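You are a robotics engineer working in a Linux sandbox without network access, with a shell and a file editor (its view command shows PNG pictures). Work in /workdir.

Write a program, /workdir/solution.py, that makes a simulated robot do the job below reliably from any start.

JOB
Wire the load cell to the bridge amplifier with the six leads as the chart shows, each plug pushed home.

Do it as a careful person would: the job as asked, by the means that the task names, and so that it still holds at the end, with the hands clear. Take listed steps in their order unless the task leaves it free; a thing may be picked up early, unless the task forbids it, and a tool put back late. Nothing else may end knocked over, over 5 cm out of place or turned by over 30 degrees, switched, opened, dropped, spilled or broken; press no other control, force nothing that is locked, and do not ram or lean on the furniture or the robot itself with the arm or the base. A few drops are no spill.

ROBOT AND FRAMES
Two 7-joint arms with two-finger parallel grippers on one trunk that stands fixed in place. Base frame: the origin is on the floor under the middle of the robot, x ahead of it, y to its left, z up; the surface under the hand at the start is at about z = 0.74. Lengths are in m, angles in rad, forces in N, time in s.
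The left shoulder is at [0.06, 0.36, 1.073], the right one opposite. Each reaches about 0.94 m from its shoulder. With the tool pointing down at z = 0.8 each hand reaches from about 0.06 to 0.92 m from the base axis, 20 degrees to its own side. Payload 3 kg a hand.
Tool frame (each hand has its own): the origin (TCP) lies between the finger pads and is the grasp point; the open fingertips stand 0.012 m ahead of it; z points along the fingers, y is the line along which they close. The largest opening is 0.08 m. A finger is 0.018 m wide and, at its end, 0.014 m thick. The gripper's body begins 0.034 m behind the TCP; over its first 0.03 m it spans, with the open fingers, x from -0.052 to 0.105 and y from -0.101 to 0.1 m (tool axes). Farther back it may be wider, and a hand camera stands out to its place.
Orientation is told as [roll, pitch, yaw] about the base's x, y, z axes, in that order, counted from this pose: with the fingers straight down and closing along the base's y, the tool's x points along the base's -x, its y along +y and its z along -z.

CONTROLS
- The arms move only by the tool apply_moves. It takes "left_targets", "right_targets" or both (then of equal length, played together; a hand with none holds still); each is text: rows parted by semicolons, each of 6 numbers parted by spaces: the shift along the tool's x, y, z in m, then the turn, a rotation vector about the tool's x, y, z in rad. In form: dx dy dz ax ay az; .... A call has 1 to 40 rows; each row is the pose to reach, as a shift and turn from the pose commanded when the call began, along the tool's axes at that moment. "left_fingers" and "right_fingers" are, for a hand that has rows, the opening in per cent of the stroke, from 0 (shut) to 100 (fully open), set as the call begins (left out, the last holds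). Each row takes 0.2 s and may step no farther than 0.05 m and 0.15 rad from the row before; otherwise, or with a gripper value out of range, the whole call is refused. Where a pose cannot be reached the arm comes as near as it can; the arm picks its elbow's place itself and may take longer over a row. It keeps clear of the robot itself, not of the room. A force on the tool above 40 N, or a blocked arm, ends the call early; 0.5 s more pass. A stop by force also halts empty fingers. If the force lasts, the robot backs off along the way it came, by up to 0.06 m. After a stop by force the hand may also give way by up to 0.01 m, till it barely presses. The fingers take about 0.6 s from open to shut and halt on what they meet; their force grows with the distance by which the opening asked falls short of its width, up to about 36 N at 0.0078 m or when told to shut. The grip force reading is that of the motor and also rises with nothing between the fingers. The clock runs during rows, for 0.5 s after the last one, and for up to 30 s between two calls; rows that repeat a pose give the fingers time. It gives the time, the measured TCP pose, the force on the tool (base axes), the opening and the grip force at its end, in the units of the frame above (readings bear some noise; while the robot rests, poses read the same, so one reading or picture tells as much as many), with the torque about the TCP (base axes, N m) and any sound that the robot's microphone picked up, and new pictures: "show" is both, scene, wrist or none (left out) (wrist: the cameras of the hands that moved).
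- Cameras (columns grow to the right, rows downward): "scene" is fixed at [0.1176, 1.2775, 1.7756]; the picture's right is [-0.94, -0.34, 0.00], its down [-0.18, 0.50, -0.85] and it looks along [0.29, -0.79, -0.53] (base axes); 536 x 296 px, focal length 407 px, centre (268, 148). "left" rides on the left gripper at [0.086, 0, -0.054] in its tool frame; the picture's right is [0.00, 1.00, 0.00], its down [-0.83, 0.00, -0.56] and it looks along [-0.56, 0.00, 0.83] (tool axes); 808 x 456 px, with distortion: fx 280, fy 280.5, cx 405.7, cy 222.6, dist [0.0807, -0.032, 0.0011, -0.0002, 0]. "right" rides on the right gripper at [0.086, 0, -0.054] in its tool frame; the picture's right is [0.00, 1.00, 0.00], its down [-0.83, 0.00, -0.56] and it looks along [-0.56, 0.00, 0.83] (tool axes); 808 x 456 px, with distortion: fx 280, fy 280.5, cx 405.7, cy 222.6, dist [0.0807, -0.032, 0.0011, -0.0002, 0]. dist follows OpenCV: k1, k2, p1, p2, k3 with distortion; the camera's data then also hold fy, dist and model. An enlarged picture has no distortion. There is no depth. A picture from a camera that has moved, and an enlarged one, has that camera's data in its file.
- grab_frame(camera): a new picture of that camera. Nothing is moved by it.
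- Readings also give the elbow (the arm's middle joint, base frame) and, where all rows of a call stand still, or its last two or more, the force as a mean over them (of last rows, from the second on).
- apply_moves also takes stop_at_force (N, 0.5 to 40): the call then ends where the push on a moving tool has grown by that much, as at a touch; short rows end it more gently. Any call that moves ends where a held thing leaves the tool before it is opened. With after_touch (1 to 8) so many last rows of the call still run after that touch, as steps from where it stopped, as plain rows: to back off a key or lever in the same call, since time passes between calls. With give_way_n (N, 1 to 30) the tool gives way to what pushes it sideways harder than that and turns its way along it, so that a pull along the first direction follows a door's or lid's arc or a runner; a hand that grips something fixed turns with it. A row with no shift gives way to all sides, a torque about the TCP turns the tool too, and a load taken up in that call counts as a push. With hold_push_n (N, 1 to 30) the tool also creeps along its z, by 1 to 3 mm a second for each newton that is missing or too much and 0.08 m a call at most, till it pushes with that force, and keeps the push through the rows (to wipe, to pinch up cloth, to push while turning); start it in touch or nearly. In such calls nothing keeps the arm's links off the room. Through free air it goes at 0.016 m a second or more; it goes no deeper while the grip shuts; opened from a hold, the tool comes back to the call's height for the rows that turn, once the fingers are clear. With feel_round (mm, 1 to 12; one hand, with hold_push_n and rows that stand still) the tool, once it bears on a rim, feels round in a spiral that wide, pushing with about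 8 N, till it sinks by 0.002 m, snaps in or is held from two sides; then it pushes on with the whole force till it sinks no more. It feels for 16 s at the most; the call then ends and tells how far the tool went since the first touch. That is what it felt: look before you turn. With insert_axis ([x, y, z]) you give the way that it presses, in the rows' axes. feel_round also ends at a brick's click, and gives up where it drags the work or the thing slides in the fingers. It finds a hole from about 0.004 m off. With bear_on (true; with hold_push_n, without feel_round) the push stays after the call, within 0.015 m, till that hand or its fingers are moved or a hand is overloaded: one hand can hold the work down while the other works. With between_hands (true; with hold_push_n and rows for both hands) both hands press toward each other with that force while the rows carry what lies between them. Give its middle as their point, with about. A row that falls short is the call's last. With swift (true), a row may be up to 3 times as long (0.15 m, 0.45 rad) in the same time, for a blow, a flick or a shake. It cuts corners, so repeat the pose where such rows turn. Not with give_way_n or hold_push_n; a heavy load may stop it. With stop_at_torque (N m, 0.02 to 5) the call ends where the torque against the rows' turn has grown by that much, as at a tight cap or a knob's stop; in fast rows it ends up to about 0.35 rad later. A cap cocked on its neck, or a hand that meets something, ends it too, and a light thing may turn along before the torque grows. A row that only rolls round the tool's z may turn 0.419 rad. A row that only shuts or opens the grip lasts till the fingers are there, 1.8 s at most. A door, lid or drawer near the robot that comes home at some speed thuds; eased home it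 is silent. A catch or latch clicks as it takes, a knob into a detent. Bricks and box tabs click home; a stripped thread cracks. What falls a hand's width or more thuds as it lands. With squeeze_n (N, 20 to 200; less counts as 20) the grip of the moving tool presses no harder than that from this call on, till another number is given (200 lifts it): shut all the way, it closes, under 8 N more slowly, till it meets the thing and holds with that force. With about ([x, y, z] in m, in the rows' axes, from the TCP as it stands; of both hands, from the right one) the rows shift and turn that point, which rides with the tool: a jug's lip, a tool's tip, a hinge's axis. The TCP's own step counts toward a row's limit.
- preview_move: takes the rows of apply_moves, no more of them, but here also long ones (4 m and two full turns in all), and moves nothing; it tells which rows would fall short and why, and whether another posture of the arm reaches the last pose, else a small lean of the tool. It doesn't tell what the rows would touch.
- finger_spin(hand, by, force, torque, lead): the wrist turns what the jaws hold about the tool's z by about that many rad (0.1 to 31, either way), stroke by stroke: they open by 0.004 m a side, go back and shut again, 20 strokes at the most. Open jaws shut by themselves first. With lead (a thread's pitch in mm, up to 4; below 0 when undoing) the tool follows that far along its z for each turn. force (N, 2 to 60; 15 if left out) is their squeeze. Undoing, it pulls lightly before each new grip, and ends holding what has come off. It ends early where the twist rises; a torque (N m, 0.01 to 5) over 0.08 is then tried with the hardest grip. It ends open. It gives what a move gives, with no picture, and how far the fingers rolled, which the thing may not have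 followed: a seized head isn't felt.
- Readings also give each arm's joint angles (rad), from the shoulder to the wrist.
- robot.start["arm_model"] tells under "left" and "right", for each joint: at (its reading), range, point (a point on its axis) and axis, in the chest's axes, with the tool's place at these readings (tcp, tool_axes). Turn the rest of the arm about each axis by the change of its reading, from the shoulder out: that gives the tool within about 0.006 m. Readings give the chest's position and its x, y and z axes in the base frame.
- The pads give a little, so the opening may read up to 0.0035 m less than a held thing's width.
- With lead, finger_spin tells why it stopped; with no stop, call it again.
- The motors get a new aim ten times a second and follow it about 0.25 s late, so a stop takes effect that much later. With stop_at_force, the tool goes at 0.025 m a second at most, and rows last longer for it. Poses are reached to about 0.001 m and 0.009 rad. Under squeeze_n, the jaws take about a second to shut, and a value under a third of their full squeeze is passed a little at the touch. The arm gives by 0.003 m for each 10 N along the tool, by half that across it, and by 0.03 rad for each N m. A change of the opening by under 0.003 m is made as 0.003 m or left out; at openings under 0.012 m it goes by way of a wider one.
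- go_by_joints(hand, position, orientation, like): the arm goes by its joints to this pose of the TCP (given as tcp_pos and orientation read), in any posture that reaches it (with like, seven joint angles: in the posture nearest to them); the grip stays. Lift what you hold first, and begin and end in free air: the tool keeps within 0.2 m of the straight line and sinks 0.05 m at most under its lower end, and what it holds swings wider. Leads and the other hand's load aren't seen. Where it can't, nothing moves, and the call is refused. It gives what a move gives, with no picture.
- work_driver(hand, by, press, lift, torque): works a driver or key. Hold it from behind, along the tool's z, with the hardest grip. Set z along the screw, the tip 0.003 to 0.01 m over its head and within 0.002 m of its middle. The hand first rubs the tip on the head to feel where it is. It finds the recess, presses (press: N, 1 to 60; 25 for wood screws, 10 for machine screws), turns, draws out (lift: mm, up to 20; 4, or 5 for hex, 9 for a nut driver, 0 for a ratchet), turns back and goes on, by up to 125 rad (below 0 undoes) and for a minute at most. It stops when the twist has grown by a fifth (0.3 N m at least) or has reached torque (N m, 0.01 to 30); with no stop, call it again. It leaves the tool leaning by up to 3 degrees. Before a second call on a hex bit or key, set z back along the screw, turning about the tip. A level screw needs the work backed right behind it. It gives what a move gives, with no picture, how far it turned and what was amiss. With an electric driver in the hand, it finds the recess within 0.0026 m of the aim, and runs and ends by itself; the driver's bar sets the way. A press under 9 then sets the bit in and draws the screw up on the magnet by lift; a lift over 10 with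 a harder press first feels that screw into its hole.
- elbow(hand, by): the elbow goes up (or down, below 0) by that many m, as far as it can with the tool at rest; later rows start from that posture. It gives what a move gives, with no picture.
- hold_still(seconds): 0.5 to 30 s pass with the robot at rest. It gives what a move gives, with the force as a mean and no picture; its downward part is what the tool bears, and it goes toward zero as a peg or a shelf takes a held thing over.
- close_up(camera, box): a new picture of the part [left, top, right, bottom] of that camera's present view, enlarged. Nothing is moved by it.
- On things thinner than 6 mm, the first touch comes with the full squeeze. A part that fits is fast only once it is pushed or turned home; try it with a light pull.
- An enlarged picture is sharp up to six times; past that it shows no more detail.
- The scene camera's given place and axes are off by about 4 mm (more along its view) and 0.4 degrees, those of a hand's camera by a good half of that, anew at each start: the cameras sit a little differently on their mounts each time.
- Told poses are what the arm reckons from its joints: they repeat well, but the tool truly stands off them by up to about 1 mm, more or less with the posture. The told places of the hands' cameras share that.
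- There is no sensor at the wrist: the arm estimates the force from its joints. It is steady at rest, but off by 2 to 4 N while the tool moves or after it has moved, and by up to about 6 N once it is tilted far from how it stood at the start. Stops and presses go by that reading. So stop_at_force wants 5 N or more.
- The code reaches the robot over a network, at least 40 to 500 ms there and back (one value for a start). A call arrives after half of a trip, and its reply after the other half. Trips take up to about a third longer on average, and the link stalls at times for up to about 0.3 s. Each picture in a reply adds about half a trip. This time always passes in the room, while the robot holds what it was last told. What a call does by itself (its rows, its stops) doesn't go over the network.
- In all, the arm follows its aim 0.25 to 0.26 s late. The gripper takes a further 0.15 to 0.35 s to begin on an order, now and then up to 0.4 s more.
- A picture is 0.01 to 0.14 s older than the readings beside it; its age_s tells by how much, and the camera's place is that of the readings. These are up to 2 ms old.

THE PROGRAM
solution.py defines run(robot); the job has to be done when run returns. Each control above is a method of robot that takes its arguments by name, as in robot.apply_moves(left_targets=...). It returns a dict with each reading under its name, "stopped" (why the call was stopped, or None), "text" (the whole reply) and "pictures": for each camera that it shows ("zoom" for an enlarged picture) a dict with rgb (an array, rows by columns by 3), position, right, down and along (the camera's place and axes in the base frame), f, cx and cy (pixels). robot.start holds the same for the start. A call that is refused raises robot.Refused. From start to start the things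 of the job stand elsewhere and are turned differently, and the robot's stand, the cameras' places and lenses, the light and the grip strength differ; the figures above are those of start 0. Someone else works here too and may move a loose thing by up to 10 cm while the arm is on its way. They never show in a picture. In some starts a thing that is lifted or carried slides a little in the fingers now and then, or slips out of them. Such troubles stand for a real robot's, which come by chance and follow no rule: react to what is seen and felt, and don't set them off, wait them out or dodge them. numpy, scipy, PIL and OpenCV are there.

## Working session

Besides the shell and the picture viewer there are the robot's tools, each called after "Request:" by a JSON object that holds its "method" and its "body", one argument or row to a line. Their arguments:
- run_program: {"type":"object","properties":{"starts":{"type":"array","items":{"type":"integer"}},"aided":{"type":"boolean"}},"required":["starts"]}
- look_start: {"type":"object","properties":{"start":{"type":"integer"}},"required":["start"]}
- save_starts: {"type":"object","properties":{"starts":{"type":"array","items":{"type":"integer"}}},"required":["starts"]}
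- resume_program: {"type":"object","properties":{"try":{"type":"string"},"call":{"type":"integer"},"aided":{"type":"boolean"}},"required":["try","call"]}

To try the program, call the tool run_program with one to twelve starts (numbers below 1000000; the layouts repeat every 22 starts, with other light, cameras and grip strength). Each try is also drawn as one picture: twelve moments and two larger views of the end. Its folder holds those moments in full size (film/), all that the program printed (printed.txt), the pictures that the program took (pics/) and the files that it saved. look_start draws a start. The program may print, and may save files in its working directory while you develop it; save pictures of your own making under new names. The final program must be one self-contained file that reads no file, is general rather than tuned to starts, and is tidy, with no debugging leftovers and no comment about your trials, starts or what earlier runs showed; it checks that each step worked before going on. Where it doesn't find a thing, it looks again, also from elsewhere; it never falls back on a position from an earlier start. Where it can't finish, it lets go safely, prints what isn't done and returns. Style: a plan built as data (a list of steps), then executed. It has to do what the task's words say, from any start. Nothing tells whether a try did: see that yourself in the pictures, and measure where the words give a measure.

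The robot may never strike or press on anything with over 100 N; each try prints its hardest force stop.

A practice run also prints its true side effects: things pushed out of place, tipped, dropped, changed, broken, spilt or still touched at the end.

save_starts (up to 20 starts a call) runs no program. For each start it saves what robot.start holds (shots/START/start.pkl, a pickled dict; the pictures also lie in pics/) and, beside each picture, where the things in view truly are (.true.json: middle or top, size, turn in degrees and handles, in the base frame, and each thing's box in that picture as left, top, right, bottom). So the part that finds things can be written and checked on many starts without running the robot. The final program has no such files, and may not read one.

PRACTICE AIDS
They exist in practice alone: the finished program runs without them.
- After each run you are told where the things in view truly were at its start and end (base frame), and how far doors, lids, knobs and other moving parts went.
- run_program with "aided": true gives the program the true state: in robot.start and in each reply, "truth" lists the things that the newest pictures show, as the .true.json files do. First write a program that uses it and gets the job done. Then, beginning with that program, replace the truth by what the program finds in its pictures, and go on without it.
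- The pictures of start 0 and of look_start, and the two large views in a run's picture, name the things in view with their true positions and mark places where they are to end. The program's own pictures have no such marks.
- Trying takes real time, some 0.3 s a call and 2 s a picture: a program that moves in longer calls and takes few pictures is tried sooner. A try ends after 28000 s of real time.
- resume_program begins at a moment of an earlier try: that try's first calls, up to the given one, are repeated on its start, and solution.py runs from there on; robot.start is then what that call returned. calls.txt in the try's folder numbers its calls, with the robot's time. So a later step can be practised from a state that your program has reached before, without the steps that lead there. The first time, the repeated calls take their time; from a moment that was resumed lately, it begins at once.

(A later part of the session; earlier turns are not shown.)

```bash
cd /workdir && ls && wc -l src/*.py && cat mk.sh && cat t_exp.py && cat devtail.py && cat devres.py
```

```text
__pycache__
build.py
dev.py
devres.py
devtail.py
kin.py
lib0.py
mk.sh
mont.py
ov.py
ov2.py
pics
runs
sheet.py
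shots
solution.py
src
src_v1
start0
sv
t_exp.py
t_pull.py
util.py
view
   52 src/10_head.py
   98 src/20_picture.py
  135 src/30_box.py
  163 src/40_leads.py
  120 src/50_hands.py
  214 src/60_grips.py
   31 src/65_held.py
  297 src/70_job.py
 1110 total
#!/bin/sh
# dev build: src + optional experiment + logging tail
cd /workdir; cat src/*.py $1 devtail.py > solution.py; python -m py_compile solution.py
def run(robot):
    job=Job(robot);job.find_instruments();job.free_leads()


import time as _time, pickle as _pickle, builtins as _b
np.set_printoptions(precision=4, suppress=True, linewidth=200, legacy='1.25')
_T0=_time.time(); _S={'n':0,'t':0,'pics':0}; _F=open('log.txt','w')
def log(*a):
    _b.print(f"[{_S['n']} {_S['t']:.0f}s]",*[round(float(v),4) if isinstance(v,(float,np.floating)) else v for v in a],file=_F,flush=True)
def print(*a):
    log('PRINT',*a); _b.print(f"[{_S['n']}]",*a)
Plug.__repr__=lambda p:f"<{p.colour} {p.centre[0]:.3f},{p.centre[1]:.3f} {np.degrees(p.yaw):.0f}d s{p.score:.2f}>"
Grip.__repr__=lambda g:f"<{g.hand} {g.pose[0]:.3f},{g.pose[1]:.3f} {np.degrees(g.pose[3]):.0f}d/{np.degrees(g.pose[4]):.0f} cost {g.cost:.2f} tail {g.tail:.2f} {'back' if g.backward else ''}>"
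class _Proxy:
    def __init__(s,r): s.r=r; s.start=r.start; s.Refused=r.Refused
    def __getattr__(s,k):
        f=getattr(s.r,k)
        def g(**kw):
            o=f(**kw); _S['n']+=1; _S['t']=o.get('time',_S['t']); _S['last']=o
            h=[l for l in o['text'].splitlines() if l.startswith('heard')]
            if o.get('stopped') or (h and 'snap' not in h[0]): log('   !',o.get('stopped'),h)
            return o
        return g
_picture=Hands.picture
def _pic(s,hand,around=None):
    p=_picture(s,hand,around); d=dict(p.__dict__); d['rgb']=cv2.imencode('.png',d['rgb'].astype('u1'))[1]; d['hidden']=cv2.imencode('.png',d['hidden'])[1]
    d.update(hand=hand,pose=s.pose(hand),opening=s.opening(hand),truth=_S['last'].get('truth'),boxes={k:dict(v.__dict__) for k,v in _S['job'].boxes.items()},seated=set(_S['job'].seated))
    import sys; fr=sys._getframe(1)
    while fr.f_code.co_name in ('picture','<listcomp>','<dictcomp>'): fr=fr.f_back
    _pickle.dump(d,open(f"p{_S['n']:04d}_{fr.f_code.co_name}_{hand[0]}{'' if around is None else 'z'}.pk",'wb'))
    return p
Hands.picture=_pic
_init=Job.__init__
def _ji(s,r): _S['job']=s; _init(s,r)
Job.__init__=_ji
_run=run
def run(robot):
    try: _run(_Proxy(robot))
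    finally: log('real',_time.time()-_T0,'cpu',_time.process_time())
def revive(robot,folder,call):
    """dev: rebuild the Job of an earlier try from its newest picture before that call"""
    import glob,pickle,json,re
    f=[g for g in sorted(glob.glob(f'/workdir/runs/{folder}/p0*.pk')+glob.glob(f'/workdir/runs/{folder}/p1*.pk')) if int(g.split('/')[-1][1:5])<=call+1][-1]
    d=pickle.load(open(f,'rb'))
    s0=pickle.load(open('/workdir/shots/0/start.pkl','rb'))
    pics={}
    for h in HANDS:
        pics[h]=json.load(open(f'/workdir/runs/{folder}/pics/000_{h}.json'));pics[h]['rgb']=cv2.imread(f'/workdir/runs/{folder}/pics/000_{h}.png')[:,:,::-1]
    now=robot.start if 'left_tcp_pos' in robot.start else robot.hold_still(seconds=0.5)
    robot.start={**s0,'pictures':pics}
    _S['n']=call
    job=Job(robot);job.hands.reply=now
    job.boxes={k:Box(**v) for k,v in d['boxes'].items()};job.seated=set(d['seated'])
    return job
```

```bash
cd /workdir && cat src/10_head.py src/50_hands.py src/70_job.py
```

```text
"""Wire the load cell to the bridge amplifier with the six leads of the hook-up chart."""

from dataclasses import dataclass, field

import cv2
import numpy as np
from scipy import ndimage
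from scipy.optimize import least_squares
from scipy.sparse.csgraph import shortest_path
from scipy.spatial.transform import Rotation

# The hook-up chart (load cell socket, lead, amplifier socket) and the panels' labels from left to right.
CHART = [("1", "red", "EXC+"), ("2", "blue", "SEN+"), ("3", "green", "SIG+"),
         ("4", "white", "SIG-"), ("5", "yellow", "SEN-"), ("6", "black", "EXC-")]
LABELS = {"cell": ["1", "2", "3", "4", "5", "6"],
          "amplifier": ["EXC+", "EXC-", "SEN+", "SEN-", "SIG+", "SIG-"]}
COLOURS = [colour for _, colour, _ in CHART]

# Sizes of the things, in m.
BENCH = 0.74
BOX_WIDTH, BOX_DEPTH = 0.236, 0.10
BOX_HEIGHT = {"cell": 0.083, "amplifier": 0.107}
SOCKET_PITCH, SOCKET_HEIGHT, SOCKET_RADIUS = 0.037, 0.040, 0.0093
PIN, BODY, SLEEVE = 0.014, 0.030, 0.007
PLUG_RADIUS, CORD_LENGTH = 0.006, 0.45

HANDS = ("left", "right")
UP = np.array([0.0, 0.0, 1.0])
FINGERS_DOWN = np.diag([-1.0, 1.0, -1.0])
CAMERA_MOUNT = np.array([0.0857, 0.0, -0.0547])
CAMERA_AXES = np.array([[0.0, 1.0, 0.0], [-0.8268, 0.0, -0.5624], [-0.5624, 0.0, 0.8268]])
STROKE = 0.08
rad = np.radians


def unit(v):
    return np.asarray(v, float) / np.linalg.norm(v)


def heading(yaw):
    return np.array([np.cos(yaw), np.sin(yaw), 0.0])


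def wrap(angle):
    return (angle + np.pi) % (2 * np.pi) - np.pi


def attitude(yaw, tilt=0.0, roll=0.0):
    """Tool axes with the camera trailing the heading `yaw` and the fingers swung ahead by `tilt`."""
    return Rotation.from_euler("yxz", [-tilt, roll, yaw]).as_matrix() @ FINGERS_DOWN


# ---------------------------------------------------------------- the robot

SIDE = {"left": 1, "right": -1}
OTHER = {"left": "right", "right": "left"}


class Setback(Exception):
    """A step did not work out, and may be tried again."""


def pose(place, yaw=0.0, tilt=0.0, roll=0.0):
    return np.array([*place, yaw, tilt, roll], float)


def shifted(start, shift):
    return start + np.r_[shift, 0, 0, 0]


def camera_pose(place, yaw, tilt):
    """The tool's pose that brings its camera to a place."""
    return pose(place - attitude(yaw, tilt) @ CAMERA_MOUNT, yaw, tilt)


class Hands:
    """Moves and pictures. A pose is x, y, z, yaw, tilt and roll; the yaw counts the wrist's whole turn."""

    def __init__(self, robot):
        self.robot, self.reply, self.heard = robot, robot.start, ""
        chest = np.array(robot.start["chest position"])
        self.shoulder = {hand: chest + robot.start["arm_model"][hand]["point"][0] for hand in HANDS}
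        self.mount = {hand: mount_error(robot.start["pictures"][hand], self.opening(hand)) for hand in HANDS}

    def opening(self, hand):
        return self.reply[hand + "_grip_width"]

    def force(self, hand):
        return np.array(self.reply[hand + "_wrist_force"])

    def bearing(self, hand, place):
        return np.arctan2(*(place[:2] - self.shoulder[hand][:2])[::-1])

    def pose(self, hand):
        place = np.array(self.reply[hand + "_tcp_pos"])
        tilt, roll, yaw = Rotation.from_euler("xyz", self.reply[hand + "_orientation"]).as_euler("yxz")
        wrist = self.bearing(hand, place) + SIDE[hand] * self.reply[hand + "_joint angles"][6]
        return pose(place, wrist + wrap(yaw - wrist), -tilt, roll)

    def unwound(self, hand, target):
        """The same pose with its yaw counted from the middle of the wrist's range."""
        middle = self.bearing(hand, target) - SIDE[hand] * rad(45)
        return pose(target[:3], middle + wrap(target[3] - middle), *target[4:])

    def slack(self, hand, target):
        """How far the arm is from being stretched out at this pose."""
        axis = attitude(*target[3:])[:, 2]
        arm = target[:3] - 0.207 * axis - self.shoulder[hand]
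        return 0.7194 - np.hypot(np.linalg.norm(np.cross(arm, axis)) - 0.088, arm @ axis)

    @staticmethod
    def rows(start, poses):
        axes = attitude(*start[3:])
        steps = [np.r_[(p[:3] - start[:3]) @ axes, Rotation.from_matrix(axes.T @ attitude(*p[3:])).as_rotvec()] for p in poses]
        return "; ".join(" ".join(f"{value:.5f}" for value in step) for step in steps)

    @staticmethod
    def path(start, waypoints, speed):
        poses = []
        for first, last in zip([start, *waypoints], waypoints):
            count = max(np.linalg.norm(last[:3] - first[:3]) / (0.2 * speed), np.linalg.norm(last[3:] - first[3:]) / 0.13, 1)
            poses.extend(np.linspace(first, last, int(np.ceil(count)) + 1)[1:])
        return poses

    def call(self, control, **arguments):
        self.reply = getattr(self.robot, control)(**arguments)
        self.heard += "".join(line for line in self.reply["text"].splitlines() if line.startswith("heard"))

    def move_both(self, routes, speed=0.22, opening=None, **options):
        """Take each hand through its waypoints; tells whether nothing stopped them."""
        starts = {hand: self.pose(hand) for hand in routes}
        paths = {hand: self.path(starts[hand], route or [starts[hand]], speed) for hand, route in routes.items()}
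        count = max(map(len, paths.values()))
        for first in range(0, count, 40):
            for hand, path in paths.items():
                poses = (path + [path[-1]] * (count - len(path)))[first:first + 40]
                options[hand + "_targets"] = self.rows(starts[hand], poses)
                starts[hand] = poses[-1]
                if opening is not None:
                    options[hand + "_fingers"] = 100 * opening / STROKE
            self.call("apply_moves", **options)
            if self.reply["stopped"]:
                return False
        return True

    def move(self, hand, *waypoints, **options):
        return self.move_both({hand: waypoints}, **options)

    def picture(self, hand, around=None):
        """A picture by this hand's camera, enlarged to the points `around` if there are any."""
        if around is None:
            data = self.robot.grab_frame(camera=hand)["pictures"][hand]
        else:
            data = self.robot.close_up(camera=hand, box=self.frame(hand, around))["pictures"]["zoom"]
        place, axes = self.pose(hand)[:3], attitude(*self.pose(hand)[3:])
        picture = Picture({**data, "position": place + axes @ CAMERA_MOUNT}, self.mount[hand], axes)
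        for side in (1, -1):
            finger = np.r_[corners([-0.01, -0.001, -0.006], [0.01, 0.016, 0.012]), corners([-0.012, 0, -0.04], [0.012, 0.028, -0.02])]
            picture.hide(place + (finger + [0, self.opening(hand) / 2, 0]) * [1, side, 1] @ axes.T)
        return picture

    def frame(self, hand, points):
        """The box round these points in the present view of a hand's camera."""
        place, axes = self.pose(hand)[:3], attitude(*self.pose(hand)[3:])
        right, down, along = CAMERA_AXES @ axes.T
        view = Picture({**self.robot.start["pictures"][hand], "position": place + axes @ CAMERA_MOUNT,
                        "right": right, "down": down, "along": along})
        pixels = view.pixels(points)
        pixels = pixels[pixels[:, 0] > -9e3].clip(0, view.size - 1)
        return [int(value) for value in (*pixels.min(0), *pixels.max(0))]


# ---------------------------------------------------------------- the job

# Places (x, y to the hand's own side, z) and tilts from which the hands' cameras survey the bench.
LOOKOUTS = [((0.53, 0.22, 1.15), rad(-20)), ((0.45, 0.28, 1.12), rad(-25)), ((0.64, 0.34, 1.08), rad(-10))]
PARKED = {hand: pose([0.40, 0.44 * SIDE[hand], 1.08]) for hand in HANDS}
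BOX_SIDE = {"cell": 1, "amplifier": -1}


class Job:
    def __init__(self, robot):
        self.hands = Hands(robot)
        self.boxes = {}
        self.bench = None
        self.seated = set()

    def socket(self, colour, name):
        """Index of the socket that the chart gives a lead on this instrument."""
        cell, _, amplifier = CHART[COLOURS.index(colour)]
        return LABELS[name].index(cell if name == "cell" else amplifier)

    def open_ends(self, colour):
        return [name for name in LABELS if (colour, name) not in self.seated]

    # ---- moving

    def route(self, hand, target):
        """Waypoints that bring a hand to a pose over everything on the bench."""
        start = self.hands.pose(hand)
        return [shifted(end, max(TRAVEL - end[2], 0) * UP) for end in (start, target)] + [target]

    def anchor(self, colour, name):
        """Where the cord leaves a plug that is in its socket."""
        return self.boxes[name].sockets()[self.socket(colour, name)] - 0.05 * self.boxes[name].inward

    def go(self, hand, *waypoints, **options):
        if not self.hands.move(hand, *waypoints, **options):
            raise Setback("a move was stopped: " + self.hands.reply["stopped"])

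    def travel(self, targets, **options):
        if not self.hands.move_both({hand: self.route(hand, target) for hand, target in targets.items()}, **options):
            raise Setback("a move was stopped: " + self.hands.reply["stopped"])
        for hand, target in targets.items():
            miss = self.hands.pose(hand) - target
            if np.linalg.norm(miss[:3]) > 0.01 or abs(miss[3:]).max() > 0.06:
                raise Setback(f"the {hand} arm fell short")

    def stand(self, place, tilt):
        self.travel({hand: camera_pose(np.multiply(place, [1, SIDE[hand], 1]), 0, tilt) for hand in HANDS}, opening=STROKE)

    # ---- looking

    def picture(self, hand, around=None):
        picture = self.hands.picture(hand, around)
        for box in self.boxes.values():
            for low, high in box.blocks():
                picture.hide(box.world(corners(low - 0.001, high + 0.001)))
        for colour, name in self.seated:
            hull = corners([-BODY - SLEEVE, -0.008, -0.008], [0, 0.008, 0.008])
            picture.hide(self.boxes[name].world(hull + [0, SOCKET_OFFSETS[self.socket(colour, name)], SOCKET_HEIGHT]))
        return picture

    def find_instruments(self):
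        for place in ((0.52, 0.17, 0.93), (0.48, 0.22, 0.95), (0.56, 0.15, 0.92)):
            self.stand(place, TILT)
            pictures = [self.hands.picture(hand) for hand in HANDS]
            for name, picture in zip(LABELS, pictures):
                rough = find_box(picture, name) or self.boxes.get(name)
                box = rough and fit_box(rough, [picture])
                if box:
                    self.boxes[name] = box
            if len(self.boxes) == len(LABELS):
                return
        raise Setback("the instruments were not found")

    def plans(self, lookout):
        self.stand(*lookout)
        return [Plan(self.picture(hand), (0.62, 0.0), (0.36, 0.72), 0.0015) for hand in HANDS]

    def map_bench(self):
        survey = Survey([plan for lookout in LOOKOUTS[::-1] for plan in self.plans(lookout)])
        self.bench = survey.seen
        return Planner(self.hands, self.boxes, survey, self.bench)

    def find_lead(self, colour):
        """Survey the bench, from more and more places, till the lead's loose plugs are seen."""
        plans, wanted = [], len(self.open_ends(colour))
        for lookout in LOOKOUTS:
            plans += self.plans(lookout)
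            survey = Survey(plans)
            plugs = [plug for plug in survey.plugs(colour) if plug.score > 0.33][:wanted]
            if len(plugs) == wanted and plugs[-1].score > 0.47:
                break
        if not plugs:
            raise Setback(f"no loose {colour} plug is in sight")
        return Planner(self.hands, self.boxes, survey, self.bench), plugs

    # ---- taking hold and letting go

    def aim(self, grip):
        """The grip's pose, corrected by a close look from over it."""
        middle = grip.pose[:3] * [1, 1, 0] + BENCH * UP
        plan = Plan(self.picture(grip.hand, middle + corners([-0.06, -0.06, 0], [0.06, 0.06, 0])), middle, 0.06, 0.0005)
        if grip.tail:
            points, _ = Survey([plan]).cord(grip.plug.colour)
            aside = heading(grip.pose[3] + np.pi / 2)
            near = points[(abs((points - middle) @ heading(grip.pose[3])) < 0.007) & (abs((points - middle) @ aside) < 0.012)]
            if len(near):
                return shifted(grip.pose, np.median((near - middle) @ aside) * aside)
        else:
            for plug in plan.plugs(grip.plug.colour):
                if np.linalg.norm(plug.centre - grip.plug.centre) < 0.012 and abs(wrap(plug.yaw - grip.plug.yaw)) < rad(20):
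                    return self.hands.unwound(grip.hand, plug_pose(plug, grip.backward, grip.pose[4], grip.skew))
        raise Setback(f"the {grip.plug.colour} lead is not where it was seen")

    def take(self, grip):
        hands, hand = self.hands, grip.hand
        self.travel({**PARKED, hand: shifted(grip.pose, 0.125 * UP + 0.015 * heading(grip.pose[3]))}, opening=grip.opening)
        target = self.aim(grip)
        hands.move(hand, shifted(target, 0.09 * UP), shifted(target, 0.012 * UP), speed=0.1)
        hands.move(hand, target, speed=0.015, stop_at_force=6)
        hands.move(hand, opening=0)
        least, most = (0.001, 0.0055) if grip.tail else (0.009, 0.0125)
        if not least < hands.opening(hand) < most:
            hands.move(hand, opening=grip.opening)
            raise Setback(f"the fingers did not close on the {grip.plug.colour} lead alone")

    def let_go(self, hand):
        self.hands.move(hand, opening=0.02)
        self.hands.move(hand, shifted(self.hands.pose(hand), 0.04 * UP), speed=0.08)

    def put_down(self, hand):
        here = self.hands.pose(hand)
        self.hands.move(hand, shifted(here, (lowest(here[4]) + 0.002 - here[2]) * UP), speed=0.012, stop_at_force=6)
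        self.let_go(hand)

    def lay_down(self, planner, grip):
        """Bring the plug of the held lead to a bare place and let go."""
        hand, colour = grip.hand, grip.plug.colour
        ends = self.open_ends(colour)
        anchor = next((self.anchor(colour, name) for name in LABELS if name not in ends), None)
        over, down = planner.laying_down(grip, BOX_SIDE[ends[0]], anchor)
        start, height = self.hands.pose(hand), max(over[2], TRAVEL)
        self.go(hand, *(shifted(end, (height - end[2]) * UP) for end in (start, over)), speed=0.12)
        self.go(hand, over, shifted(down, 0.012 * UP), speed=0.1)
        self.put_down(hand)

    def lay_out(self, planner, grip, name, curl):
        """Hoist a lead by the plug that is meant for this instrument, and lay its other plug ready."""
        over, lowered = planner.laying_out(grip, curl, self.anchor(grip.plug.colour, name))
        start = self.hands.pose(grip.hand)
        self.go(grip.hand, shifted(start, 0.14 * UP), shifted((2 * start + over) / 3, 0.2 * UP), over, speed=0.15)
        self.go(grip.hand, lowered, speed=0.1)

    # ---- leads that an instrument stands on

    def draw_out(self, planner, plugs, box):
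        """Lean the instrument with the right hand while the left one draws the lead out from under it."""
        hands, colour = self.hands, plugs[0].colour
        near, far = sorted(plugs, key=lambda plug: box.local(plug.centre)[0])
        grips = [grip for plug in plugs for grip in planner.any_grips(plug) if grip.hand == "left"]
        if not grips:
            raise Setback(f"no hand can get at the {colour} lead")
        grip = min(grips, key=lambda grip: grip.cost - 2 * grip.backward + 0.5 * (grip.plug is far))
        start, end = planner.drawing_out(grip, near if grip.plug is far else far, box)
        bend = box.local((near.at(-0.19) + far.at(-0.19)) / 2)
        ways = [tipping_poses(box, way) for way in ((1, -1) if bend[0] < 0.06 else (-1, 1)) if (box.name, way) in TIPPING_HOLDS]
        log("draw out", plugs, grip, end, bend, [min(hands.slack("right", target) for target in way) for way in ways])
        self.take(grip)
        self.go("left", start, speed=0.05)
        for clear, *leaning in ways:
            if min(hands.slack("right", target) for target in (clear, *leaning)) < 0.003:
                continue
            self.travel({"right": shifted(clear, 0.05 * UP)}, opening=0)
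            drawn = (hands.move("right", clear, speed=0.02, stop_at_force=8)
                     and hands.move("right", *leaning, speed=0.01, stop_at_force=30)
                     and log("leaning", hands.force("right"), hands.pose("right") - leaning[-1], hands.picture("left")) is None
                     and hands.move("left", end, stop_at_force=10))
            log("drawn", drawn, hands.pose("left") - end, hands.force("left"), hands.force("right"))
            hands.move("right", leaning[0], clear, speed=0.01)
            self.travel({"right": PARKED["right"]})
            if drawn:
                break
        self.put_down("left")

    def free_leads(self):
        for _ in range(4):
            planner = self.map_bench()
            pairs = [planner.survey.plugs(colour)[:2] for colour in COLOURS]
            pinned = [(plugs, box) for plugs in pairs if len(plugs) == 2 for box in [planner.pinning(plugs)] if box]
            if not pinned:
                return
            self.draw_out(planner, *pinned[0])
            before = dict(self.boxes)
            self.find_instruments()
            log("moved", [(box.middle - before[name].middle, np.degrees(box.yaw - before[name].yaw)) for name, box in self.boxes.items()])

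    # ---- plugging in

    def push(self, hand, home, inward, limit):
        """Push the held plug into its socket step by step; tells whether it snapped home. If not, draw it out again."""
        hands = self.hands
        self.go(hand, shifted(home, 0.02 * UP - (PIN + 0.008) * inward), shifted(home, -(PIN + 0.006) * inward), speed=0.05)
        hands.heard, rest = "", hands.force(hand)
        hands.move(hand, shifted(home, (0.003 - PIN) * inward), speed=0.012)
        trace = []
        for _ in range(24):
            miss = (home - hands.pose(hand))[:3]
            gap, push = miss @ inward, (rest - hands.force(hand)) @ inward
            trace.append(f"{gap*1000:.1f}:{push:.0f}")
            if "snap" in hands.heard or gap < -0.006 or push > (10 if gap > PIN - 0.005 else limit):
                break
            hands.move(hand, shifted(hands.pose(hand), (0.002 if push < 7 else 0.0013) * inward + 0.5 * miss[2] * UP))
        log("  push", *trace, hands.heard, hands.force(hand) - rest, miss[2])
        if "snap" in hands.heard:
            return True
        hands.move(hand, shifted(hands.pose(hand), -0.012 * inward), speed=0.008)
        hands.move(hand, shifted(home, -(PIN + 0.012) * inward), speed=0.02)
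        return False

    def look_at(self, hand, name):
        box = fit_box(self.boxes[name], [self.hands.picture(hand)])
        if not box:
            raise Setback(f"the {name} is not where it was seen")
        log("box", box.middle - self.boxes[name].middle, np.degrees(box.yaw - self.boxes[name].yaw))
        self.boxes[name] = box
        return box

    def insert(self, hand, colour, name):
        """A plug that is a little too high or low wedges in its socket, so each new try is made at another height."""
        hands, index = self.hands, self.socket(colour, name)
        hover = shifted(socket_pose(self.boxes[name], index), 0.04 * UP - (PIN + 0.025) * self.boxes[name].inward)
        self.travel({hand: shifted(hover, (TRAVEL - hover[2]) * UP)}, speed=0.15)
        for lift, limit in ((0.0006, 14), (0.0018, 16), (-0.0006, 19), (0.001, 27)):
            self.go(hand, hover, speed=0.1)
            box, here = self.look_at(hand, name), hands.pose(hand)
            fingers = here[:3] + corners([0, -0.02, -0.015], [0, 0.02, 0.03]) @ attitude(*here[3:]).T
            lie, score = held_plug(hands.picture(hand, fingers), here)
            home = socket_pose(box, index, lie)
            log("lie", np.r_[lie[:3] * 1000, np.degrees(lie[3])].round(1), score)
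            if abs(home[4] - TILT + lie[3]) > rad(3.5):
                raise Setback(f"the {colour} plug lies askew in the fingers")
            if self.push(hand, shifted(home, lift * UP), box.inward, limit):
                self.seated.add((colour, name))
                return self.let_go(hand)
        raise Setback(f"the {colour} plug did not go home")

    def connect(self, colour):
        """Plug in both ends of a lead."""
        for _ in range(6):
            ends = self.open_ends(colour)
            if not ends:
                return
            planner, plugs = self.find_lead(colour)
            options = []
            for plug, other in zip(plugs, plugs[::-1]):
                curl = planner.curl(plug, other) if other is not plug else 0
                for grip in planner.plug_grips(plug):
                    for name in ends:
                        strain = planner.strain(grip.hand, socket_pose(self.boxes[name], self.socket(colour, name)))
                        if grip.cost < 2 and strain < 1:
                            options.append((grip.cost + strain + 1.5 * (curl == BOX_SIDE[name]), grip, name, curl or -BOX_SIDE[name]))
            log(colour, plugs)
            if options:
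                _, grip, name, curl = min(options, key=lambda option: option[0])
                log("direct", name, grip, "twisted" * (curl == BOX_SIDE[name]))
                self.take(grip)
                try:
                    if len(ends) == 2:
                        self.lay_out(planner, grip, name, curl)
                    self.insert(grip.hand, colour, name)
                except Setback:
                    self.lay_down(planner, grip)
                    raise
            else:
                ways = [grip for plug in plugs for grip in planner.any_grips(plug)]
                if not ways:
                    raise Setback(f"no hand can get at the {colour} lead")
                grip = min(ways, key=lambda way: way.cost)
                log("relocate", grip)
                self.take(grip)
                self.lay_down(planner, grip)
        raise Setback(f"the {colour} lead did not come to lie handy")


def run(robot):
    job = Job(robot)
    plan = [(job.find_instruments,), (job.free_leads,)]
    plan += [(job.connect, colour) for colour in ("green", "white", "blue", "black", "red", "yellow")]
    for step, *arguments in plan:
        for _ in range(3):
            try:
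                step(*arguments)
                break
            except Setback as setback:
                print(setback)
    job.plans(LOOKOUTS[0])
    print(len(job.seated), "seated")
```

```bash
cd /workdir && cat src/60_grips.py src/65_held.py
```

```text
# ---------------------------------------------------------------- where the hand can take hold

TILT = rad(25)              # leans the gripper's body away from the panels
GRIP_BEHIND = 0.009         # from the middle of a plug's body back to the tool's origin
GRIP_HEIGHT = 0.0098        # from a gripped plug's axis up to the tool's origin
TRAVEL = BENCH + 0.14       # height at which a hand clears the instruments
HOIST = BENCH + 0.52        # height at which a lead that is held by one plug hangs free
OVERHANG = 0.05             # how far a cord stands out from the fingers before it hangs down
LEAST_TILT = {"cell": rad(15), "amplifier": rad(22)}

# Where the tool touches an instrument to lean it (in the instrument's frame), and its yaw and tilt there.
TIPPING_HOLDS = {("cell", 1): ((0.021, 0.012, 0.107), rad(10), rad(45)),
                 ("cell", -1): ((0.075, 0.010, 0.112), rad(15), rad(28)),
                 ("amplifier", 1): ((-0.015, -0.015, 0.097), 0.0, rad(45))}


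def cloud(low, high):
    axes = [np.linspace(a, b, int((b - a) / 0.012) + 2) for a, b in zip(low, high)]
    return np.stack(np.meshgrid(*axes), -1).reshape(-1, 3)


# Fingers, slide rail, body, connector and camera of a hand, in its tool frame.
HAND = np.concatenate([cloud([-0.01, -0.04, -0.034], [0.01, 0.04, 0.0]), cloud([-0.02, -0.1, -0.05], [0.02, 0.1, -0.034]),
                       cloud([-0.03, -0.103, -0.12], [0.03, 0.103, -0.06]), cloud([-0.052, -0.03, -0.12], [-0.03, 0.03, -0.043]),
                       cloud([0.075, -0.016, -0.08], [0.105, 0.016, -0.046])])


@dataclass
class Grip:
    """A way to take hold of a lead. The plug that is meant lies `tail` along the cord, ahead unless `backward`."""
    hand: str
    pose: np.ndarray
    opening: float
    plug: Plug
    cost: float
    tail: float = 0.0
    backward: bool = False
    skew: float = 0.0


def lowest(tilt):
    """Height of the tool's origin with the fingertips just off the bench."""
    return BENCH + 0.012 * np.cos(tilt) + 0.009 * abs(np.sin(tilt)) + 0.0012


def plug_pose(plug, backward=False, tilt=TILT, skew=0.0):
    place = plug.centre if backward else plug.at(-GRIP_BEHIND)
    return pose([*place[:2], lowest(tilt)], plug.yaw + np.pi * backward + skew, tilt)


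def socket_pose(box, index, lie=np.zeros(4)):
    """The tool's pose with its plug home in a socket. `lie` is the plug's shift and pitch against a good grip."""
    tilt = np.clip(TILT - lie[3], LEAST_TILT[box.name], rad(36))
    axes = attitude(box.yaw, tilt) @ attitude(0, TILT).T
    middle = box.sockets()[index] - BODY / 2 * box.inward - 0.008 * (tilt - TILT + lie[3]) * UP
    return pose(middle - axes @ (lie[:3] + [GRIP_BEHIND, 0, -GRIP_HEIGHT]), box.yaw, tilt)


def tipping_poses(box, way):
    """Poses in which shut fingers come to an instrument, and lean it backward (1) or forward (-1) on two feet."""
    touch, yaw, tilt = TIPPING_HOLDS[box.name, way]
    pivot = np.array([BOX_DEPTH / 2 + way * 0.041, 0, 0])
    ahead = np.array([way, 0, 0])
    places = [touch - 0.007 * ahead, touch + 0.003 * ahead,
              pivot + Rotation.from_euler("y", way * rad(12)).apply(touch - pivot) + 0.004 * ahead]
    return [pose(box.world(place), box.yaw + yaw, tilt) for place in places]


def finger_ground(target, inner, opening):
    """The patches of bench on which the fingers come down and close."""
    ahead, aside = np.meshgrid(np.linspace(-0.010, 0.011, 12), np.linspace(inner, opening / 2 + 0.016, 10))
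    aside = np.array([aside, -aside])
    return target[:3] + ahead[..., None] * heading(target[3]) + aside[..., None] * heading(target[3] + np.pi / 2)


class Planner:
    """Chooses grips and free spots from a survey."""

    def __init__(self, hands, boxes, survey, bench):
        self.hands, self.boxes, self.survey, self.bench = hands, boxes, survey, bench
        self.clutter = survey.clutter()
        self.off_boxes = np.min([box.distance(survey.grid) for box in boxes.values()], 0)
        behind = survey.grid[..., 0] > min(box.middle[0] for box in boxes.values()) + 0.05
        self.off_others = ndimage.distance_transform_edt(bench | ~behind | (self.off_boxes < 0.04)) * survey.step

    def room(self, target):
        """The least gap between a hand at this pose and the things that stand on the bench."""
        points = target[:3] + HAND @ attitude(*target[3:]).T
        inside = points.clip(self.survey.grid[0, 0], self.survey.grid[-2, -2])
        return min(self.survey.sample(self.off_others, inside).min() - 0.008, *(box.distance(points).min() for box in self.boxes.values()))

    def strain(self, hand, target):
        """From 0 for an easy pose of the arm to 1 and more for one that it cannot be trusted to reach."""
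        twist = abs(wrap(target[3] - self.hands.bearing(hand, target) + SIDE[hand] * rad(45)))
        return max((0.09 - self.hands.slack(hand, target)) / 0.08, (twist - rad(115)) / rad(40), 0)

    def litter(self, layer, target, inner, opening):
        return (self.survey.sample(layer, finger_ground(target, inner, opening)) > 0.35).mean()

    def grips(self, target, opening, plug, cost, **kind):
        if self.room(target) < 0.005:
            return []
        return [Grip(hand, self.hands.unwound(hand, target), opening, plug, cost + self.strain(hand, target), **kind)
                for hand in HANDS if self.strain(hand, target) < 1]

    def plug_grips(self, plug, backward=False):
        grips = []
        for tilt in (TILT, 0.0) if backward else (TILT,):
            for skew, opening in ((0, 0.02), (rad(20), 0.026), (rad(-20), 0.026)):
                target = plug_pose(plug, backward, tilt, skew)
                cost = 30 * self.litter(self.clutter, target, opening / 2, opening) + backward + 2 * abs(skew)
                grips += self.grips(target, opening, plug, cost, backward=backward, skew=skew)
        return grips

    def cord_grips(self, plug):
        points, yaws = self.survey.cord(plug.colour)
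        tails = along_cord(plug.centre, points)
        others, grips = self.survey.clutter(but=plug.colour), []
        for point, yaw, tail in zip(points, yaws, tails):
            if not 0.04 < tail < 0.33:
                continue
            nearer = points[np.where(np.linalg.norm(points - point, axis=1) < 0.022, tails, np.inf).argmin()]
            yaw += np.pi * ((nearer - point) @ heading(yaw) < 0)
            for skew, opening in ((0, 0.016), (rad(35), 0.028), (rad(-35), 0.028)):
                for backward in (False, True):
                    target = pose([*point[:2], lowest(rad(10))], yaw + skew + np.pi * backward, rad(10))
                    litter = self.litter(others, target, 0, opening) + self.litter(self.clutter, target, opening / 2, opening)
                    grips += self.grips(target, opening, plug, 1.5 + 30 * litter + 5 * tail + abs(skew) / 2,
                                        tail=tail, backward=backward)
        return grips

    def any_grips(self, plug):
        return self.plug_grips(plug) + self.plug_grips(plug, backward=True) + self.cord_grips(plug)

    def curl(self, plug, other):
        """To which side of a plug (1 is left) the bend in its cord brings the lead's other plug."""
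        points, _ = self.survey.cord(plug.colour)
        halfway = points[abs(along_cord(plug.centre, points) - 0.235) < 0.015]
        bend = halfway.mean(0) if len(halfway) else plug.at(-0.22)
        return 1 if np.cross(plug.centre - bend, other.centre - bend)[2] > 0 else -1

    def pinning(self, plugs):
        """The instrument under which the cord between these two plugs vanishes, or None."""
        points, _ = self.survey.cord(plugs[0].colour)
        traced = np.isfinite([along_cord(plug.centre, points) for plug in plugs])
        gaps = {name: box.distance(points[traced.any(0)]).min(initial=1) for name, box in self.boxes.items()}
        name = min(gaps, key=gaps.get)
        return self.boxes[name] if gaps[name] < 0.013 and not traced.all(0).any() else None

    def drawing_out(self, grip, other, box):
        """The pose to which a pinned lead is drawn along the bench, so that it lies stretched from its other plug."""
        start = shifted(grip.pose, 0.02 * UP)
        best = unit(heading(other.yaw) - box.inward)
        ends = [other.centre + 0.42 * heading(yaw) for yaw in np.arange(0, 2 * np.pi, rad(3))]
        ends = [end for end in ends if end[0] > 0.36 and abs(end[1]) < 0.5]
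        space = self.survey.sample(self.space(other.colour), np.array(ends)).clip(0, 0.05)
        for index in np.argsort(-space - 0.2 * (ends - other.centre) @ best):
            end = pose([*ends[index][:2], start[2]], *start[3:])
            if self.passable(grip.hand, np.linspace(start, end, 9)[2:]):
                return start, end
        raise Setback(f"there is no room to draw out the {other.colour} lead")

    def space(self, colour):
        """How far each place of the bench is from anything but this lead."""
        return ndimage.distance_transform_edt(self.bench & (cv2.blur(self.survey.clutter(but=colour), (3, 3)) < 0.25)) * self.survey.step

    def landings(self, colour, side, near, anchor=None):
        """Bare places where a plug of this lead may be laid, the best first.

        The plug points ahead or to the `side` to which its cord curls. The cord is to reach `anchor` without crossing it.
        """
        space = self.space(colour)
        spots = self.survey.grid[::8, ::8].reshape(-1, 3)
        base = (-0.02 * np.linalg.norm(spots - near, axis=1) - (0.14 - self.survey.sample(self.off_boxes, spots)).clip(0)
                - (0.42 - spots[:, 0]).clip(0) - (spots[:, 0] - 0.68).clip(0) - 0.15 * (abs(spots[:, 1]) - 0.2).clip(0))
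        found = []
        for yaw in side * rad([75, 40, 0]):
            score = base + np.min([self.survey.sample(space, spots + d * heading(yaw)) for d in (-0.015, 0.015)], 0).clip(0, 0.06)
            if anchor is not None:
                run = (anchor - spots + 0.1 * heading(yaw)) * [1, 1, 0]
                length = np.linalg.norm(run, axis=1)
                beside = 0.1 * side * np.cross(run, heading(yaw))[:, 2] / length
                score -= (length - 0.27).clip(0) + 0.5 * (0.06 - beside).clip(0)
            found += [Plug(colour, spots[i], yaw, score[i]) for i in np.argsort(-score)[:150]]
        return sorted(found, key=lambda plug: -plug.score)

    def passable(self, hand, poses):
        return all(self.strain(hand, target) < 1 and (target[2] > TRAVEL or self.room(target) > 0.01) for target in poses)

    def laying_out(self, grip, side, anchor):
        """Poses that let the free plug of a lead, held by its other plug, touch down and tip over on a bare place."""
        for plug in self.landings(grip.plug.colour, side, grip.plug.centre, anchor):
            over = pose([*(plug.at(0.04) + OVERHANG * heading(0))[:2], HOIST], 0, TILT)
            poses = [over, shifted(over, -0.13 * heading(plug.yaw) - 0.15 * UP)]
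            if self.passable(grip.hand, poses):
                log("landing", plug)
                return poses
        raise Setback(f"there is no room to lay out the {grip.plug.colour} lead")

    def laying_down(self, grip, side, anchor):
        """Poses that lay the plug that a grip is meant for on a bare place, and end on the bench."""
        overhang = min(grip.tail, OVERHANG)
        for plug in self.landings(grip.plug.colour, side, grip.plug.centre, anchor):
            for outward in plug.yaw + (rad([90, -90]) if grip.tail > 0.14 else np.zeros(1)):
                place = plug.at(0.03 * (grip.tail > 0.08)) - overhang * heading(outward)
                over = self.hands.unwound(grip.hand, pose([*place[:2], BENCH + grip.tail + 0.04],
                                                          outward + np.pi * grip.backward, grip.pose[4]))
                down = shifted(over, (overhang - grip.tail) * heading(plug.yaw) + (lowest(over[4]) + 0.002 - over[2]) * UP)
                if self.passable(grip.hand, [over, down]):
                    log("landing", plug)
                    return over, down
        raise Setback(f"there is no room to lay down the {grip.plug.colour} lead")


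# ---------------------------------------------------------------- a plug between the fingers

# Arcs of a plug that its hand's camera sees: place along the plug, radius, and angles from the top to either side.
RIMS = [(BODY / 2 - 0.001, PLUG_RADIUS, np.linspace(0.1, 1.0, 14)), (0.001 - BODY / 2, PLUG_RADIUS, np.linspace(1.7, 2.65, 14)),
        (-BODY / 2, 0.004, np.linspace(0.2, 1.7, 7)), (-BODY / 2 - 0.009, 0.0026, np.linspace(0.2, 1.7, 7))]


def held_plug(picture, tool):
    """How a plug lies in the fingers, against a good grip: its shift ahead, leftward and up, and its pitch."""
    axes = attitude(*tool[3:]) @ attitude(0, TILT).T
    middle = tool[:3] + axes @ [GRIP_BEHIND, 0, -GRIP_HEIGHT]
    colour = np.log(cv2.GaussianBlur(picture.rgb, (0, 0), 1.5) + 12)
    along, radius, angle = np.array([(x, r, side * a) for x, r, angles in RIMS for a in angles for side in (1, -1)]).T
    outward = np.stack([0 * angle, np.sin(angle), np.cos(angle)], -1)

    def scores(lies):
        pitch = lies[:, 3:]
        axis = lies[:, None, :3] + np.stack([along * np.cos(pitch), 0 * along * pitch, along * np.sin(pitch)], -1)
        axis[..., 0] -= radius * outward[:, 2] * np.sin(pitch)
        inner, outer = (picture.sample(middle + (axis + (radius + d)[:, None] * outward) @ axes.T, colour) for d in (-0.0002, 0.0002))
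        return np.tanh(np.linalg.norm(inner - outer, axis=-1) / 0.25).mean(1) - ((lies / [0.02, 0.005, 0.02, 0.9]) ** 2).sum(1)

    lies = np.stack(np.meshgrid([-0.003, 0.001], [-0.0003, 0, 0.0003], np.arange(-0.004, 0.007, 0.0002),
                                rad(np.arange(-15, 15.1, 0.6))), -1).reshape(-1, 4)
    nudges = np.stack(np.meshgrid(*[[-1, -0.5, 0, 0.5, 1]] * 4), -1).reshape(-1, 4) * [0.002, 0.0002, 0.0005, 0.015]
    for scale in (1, 1, 0.5, 0.25, 0):
        score = scores(lies)
        lies = lies[score.argmax()] + scale * nudges
    return lies[0], score.max()
```

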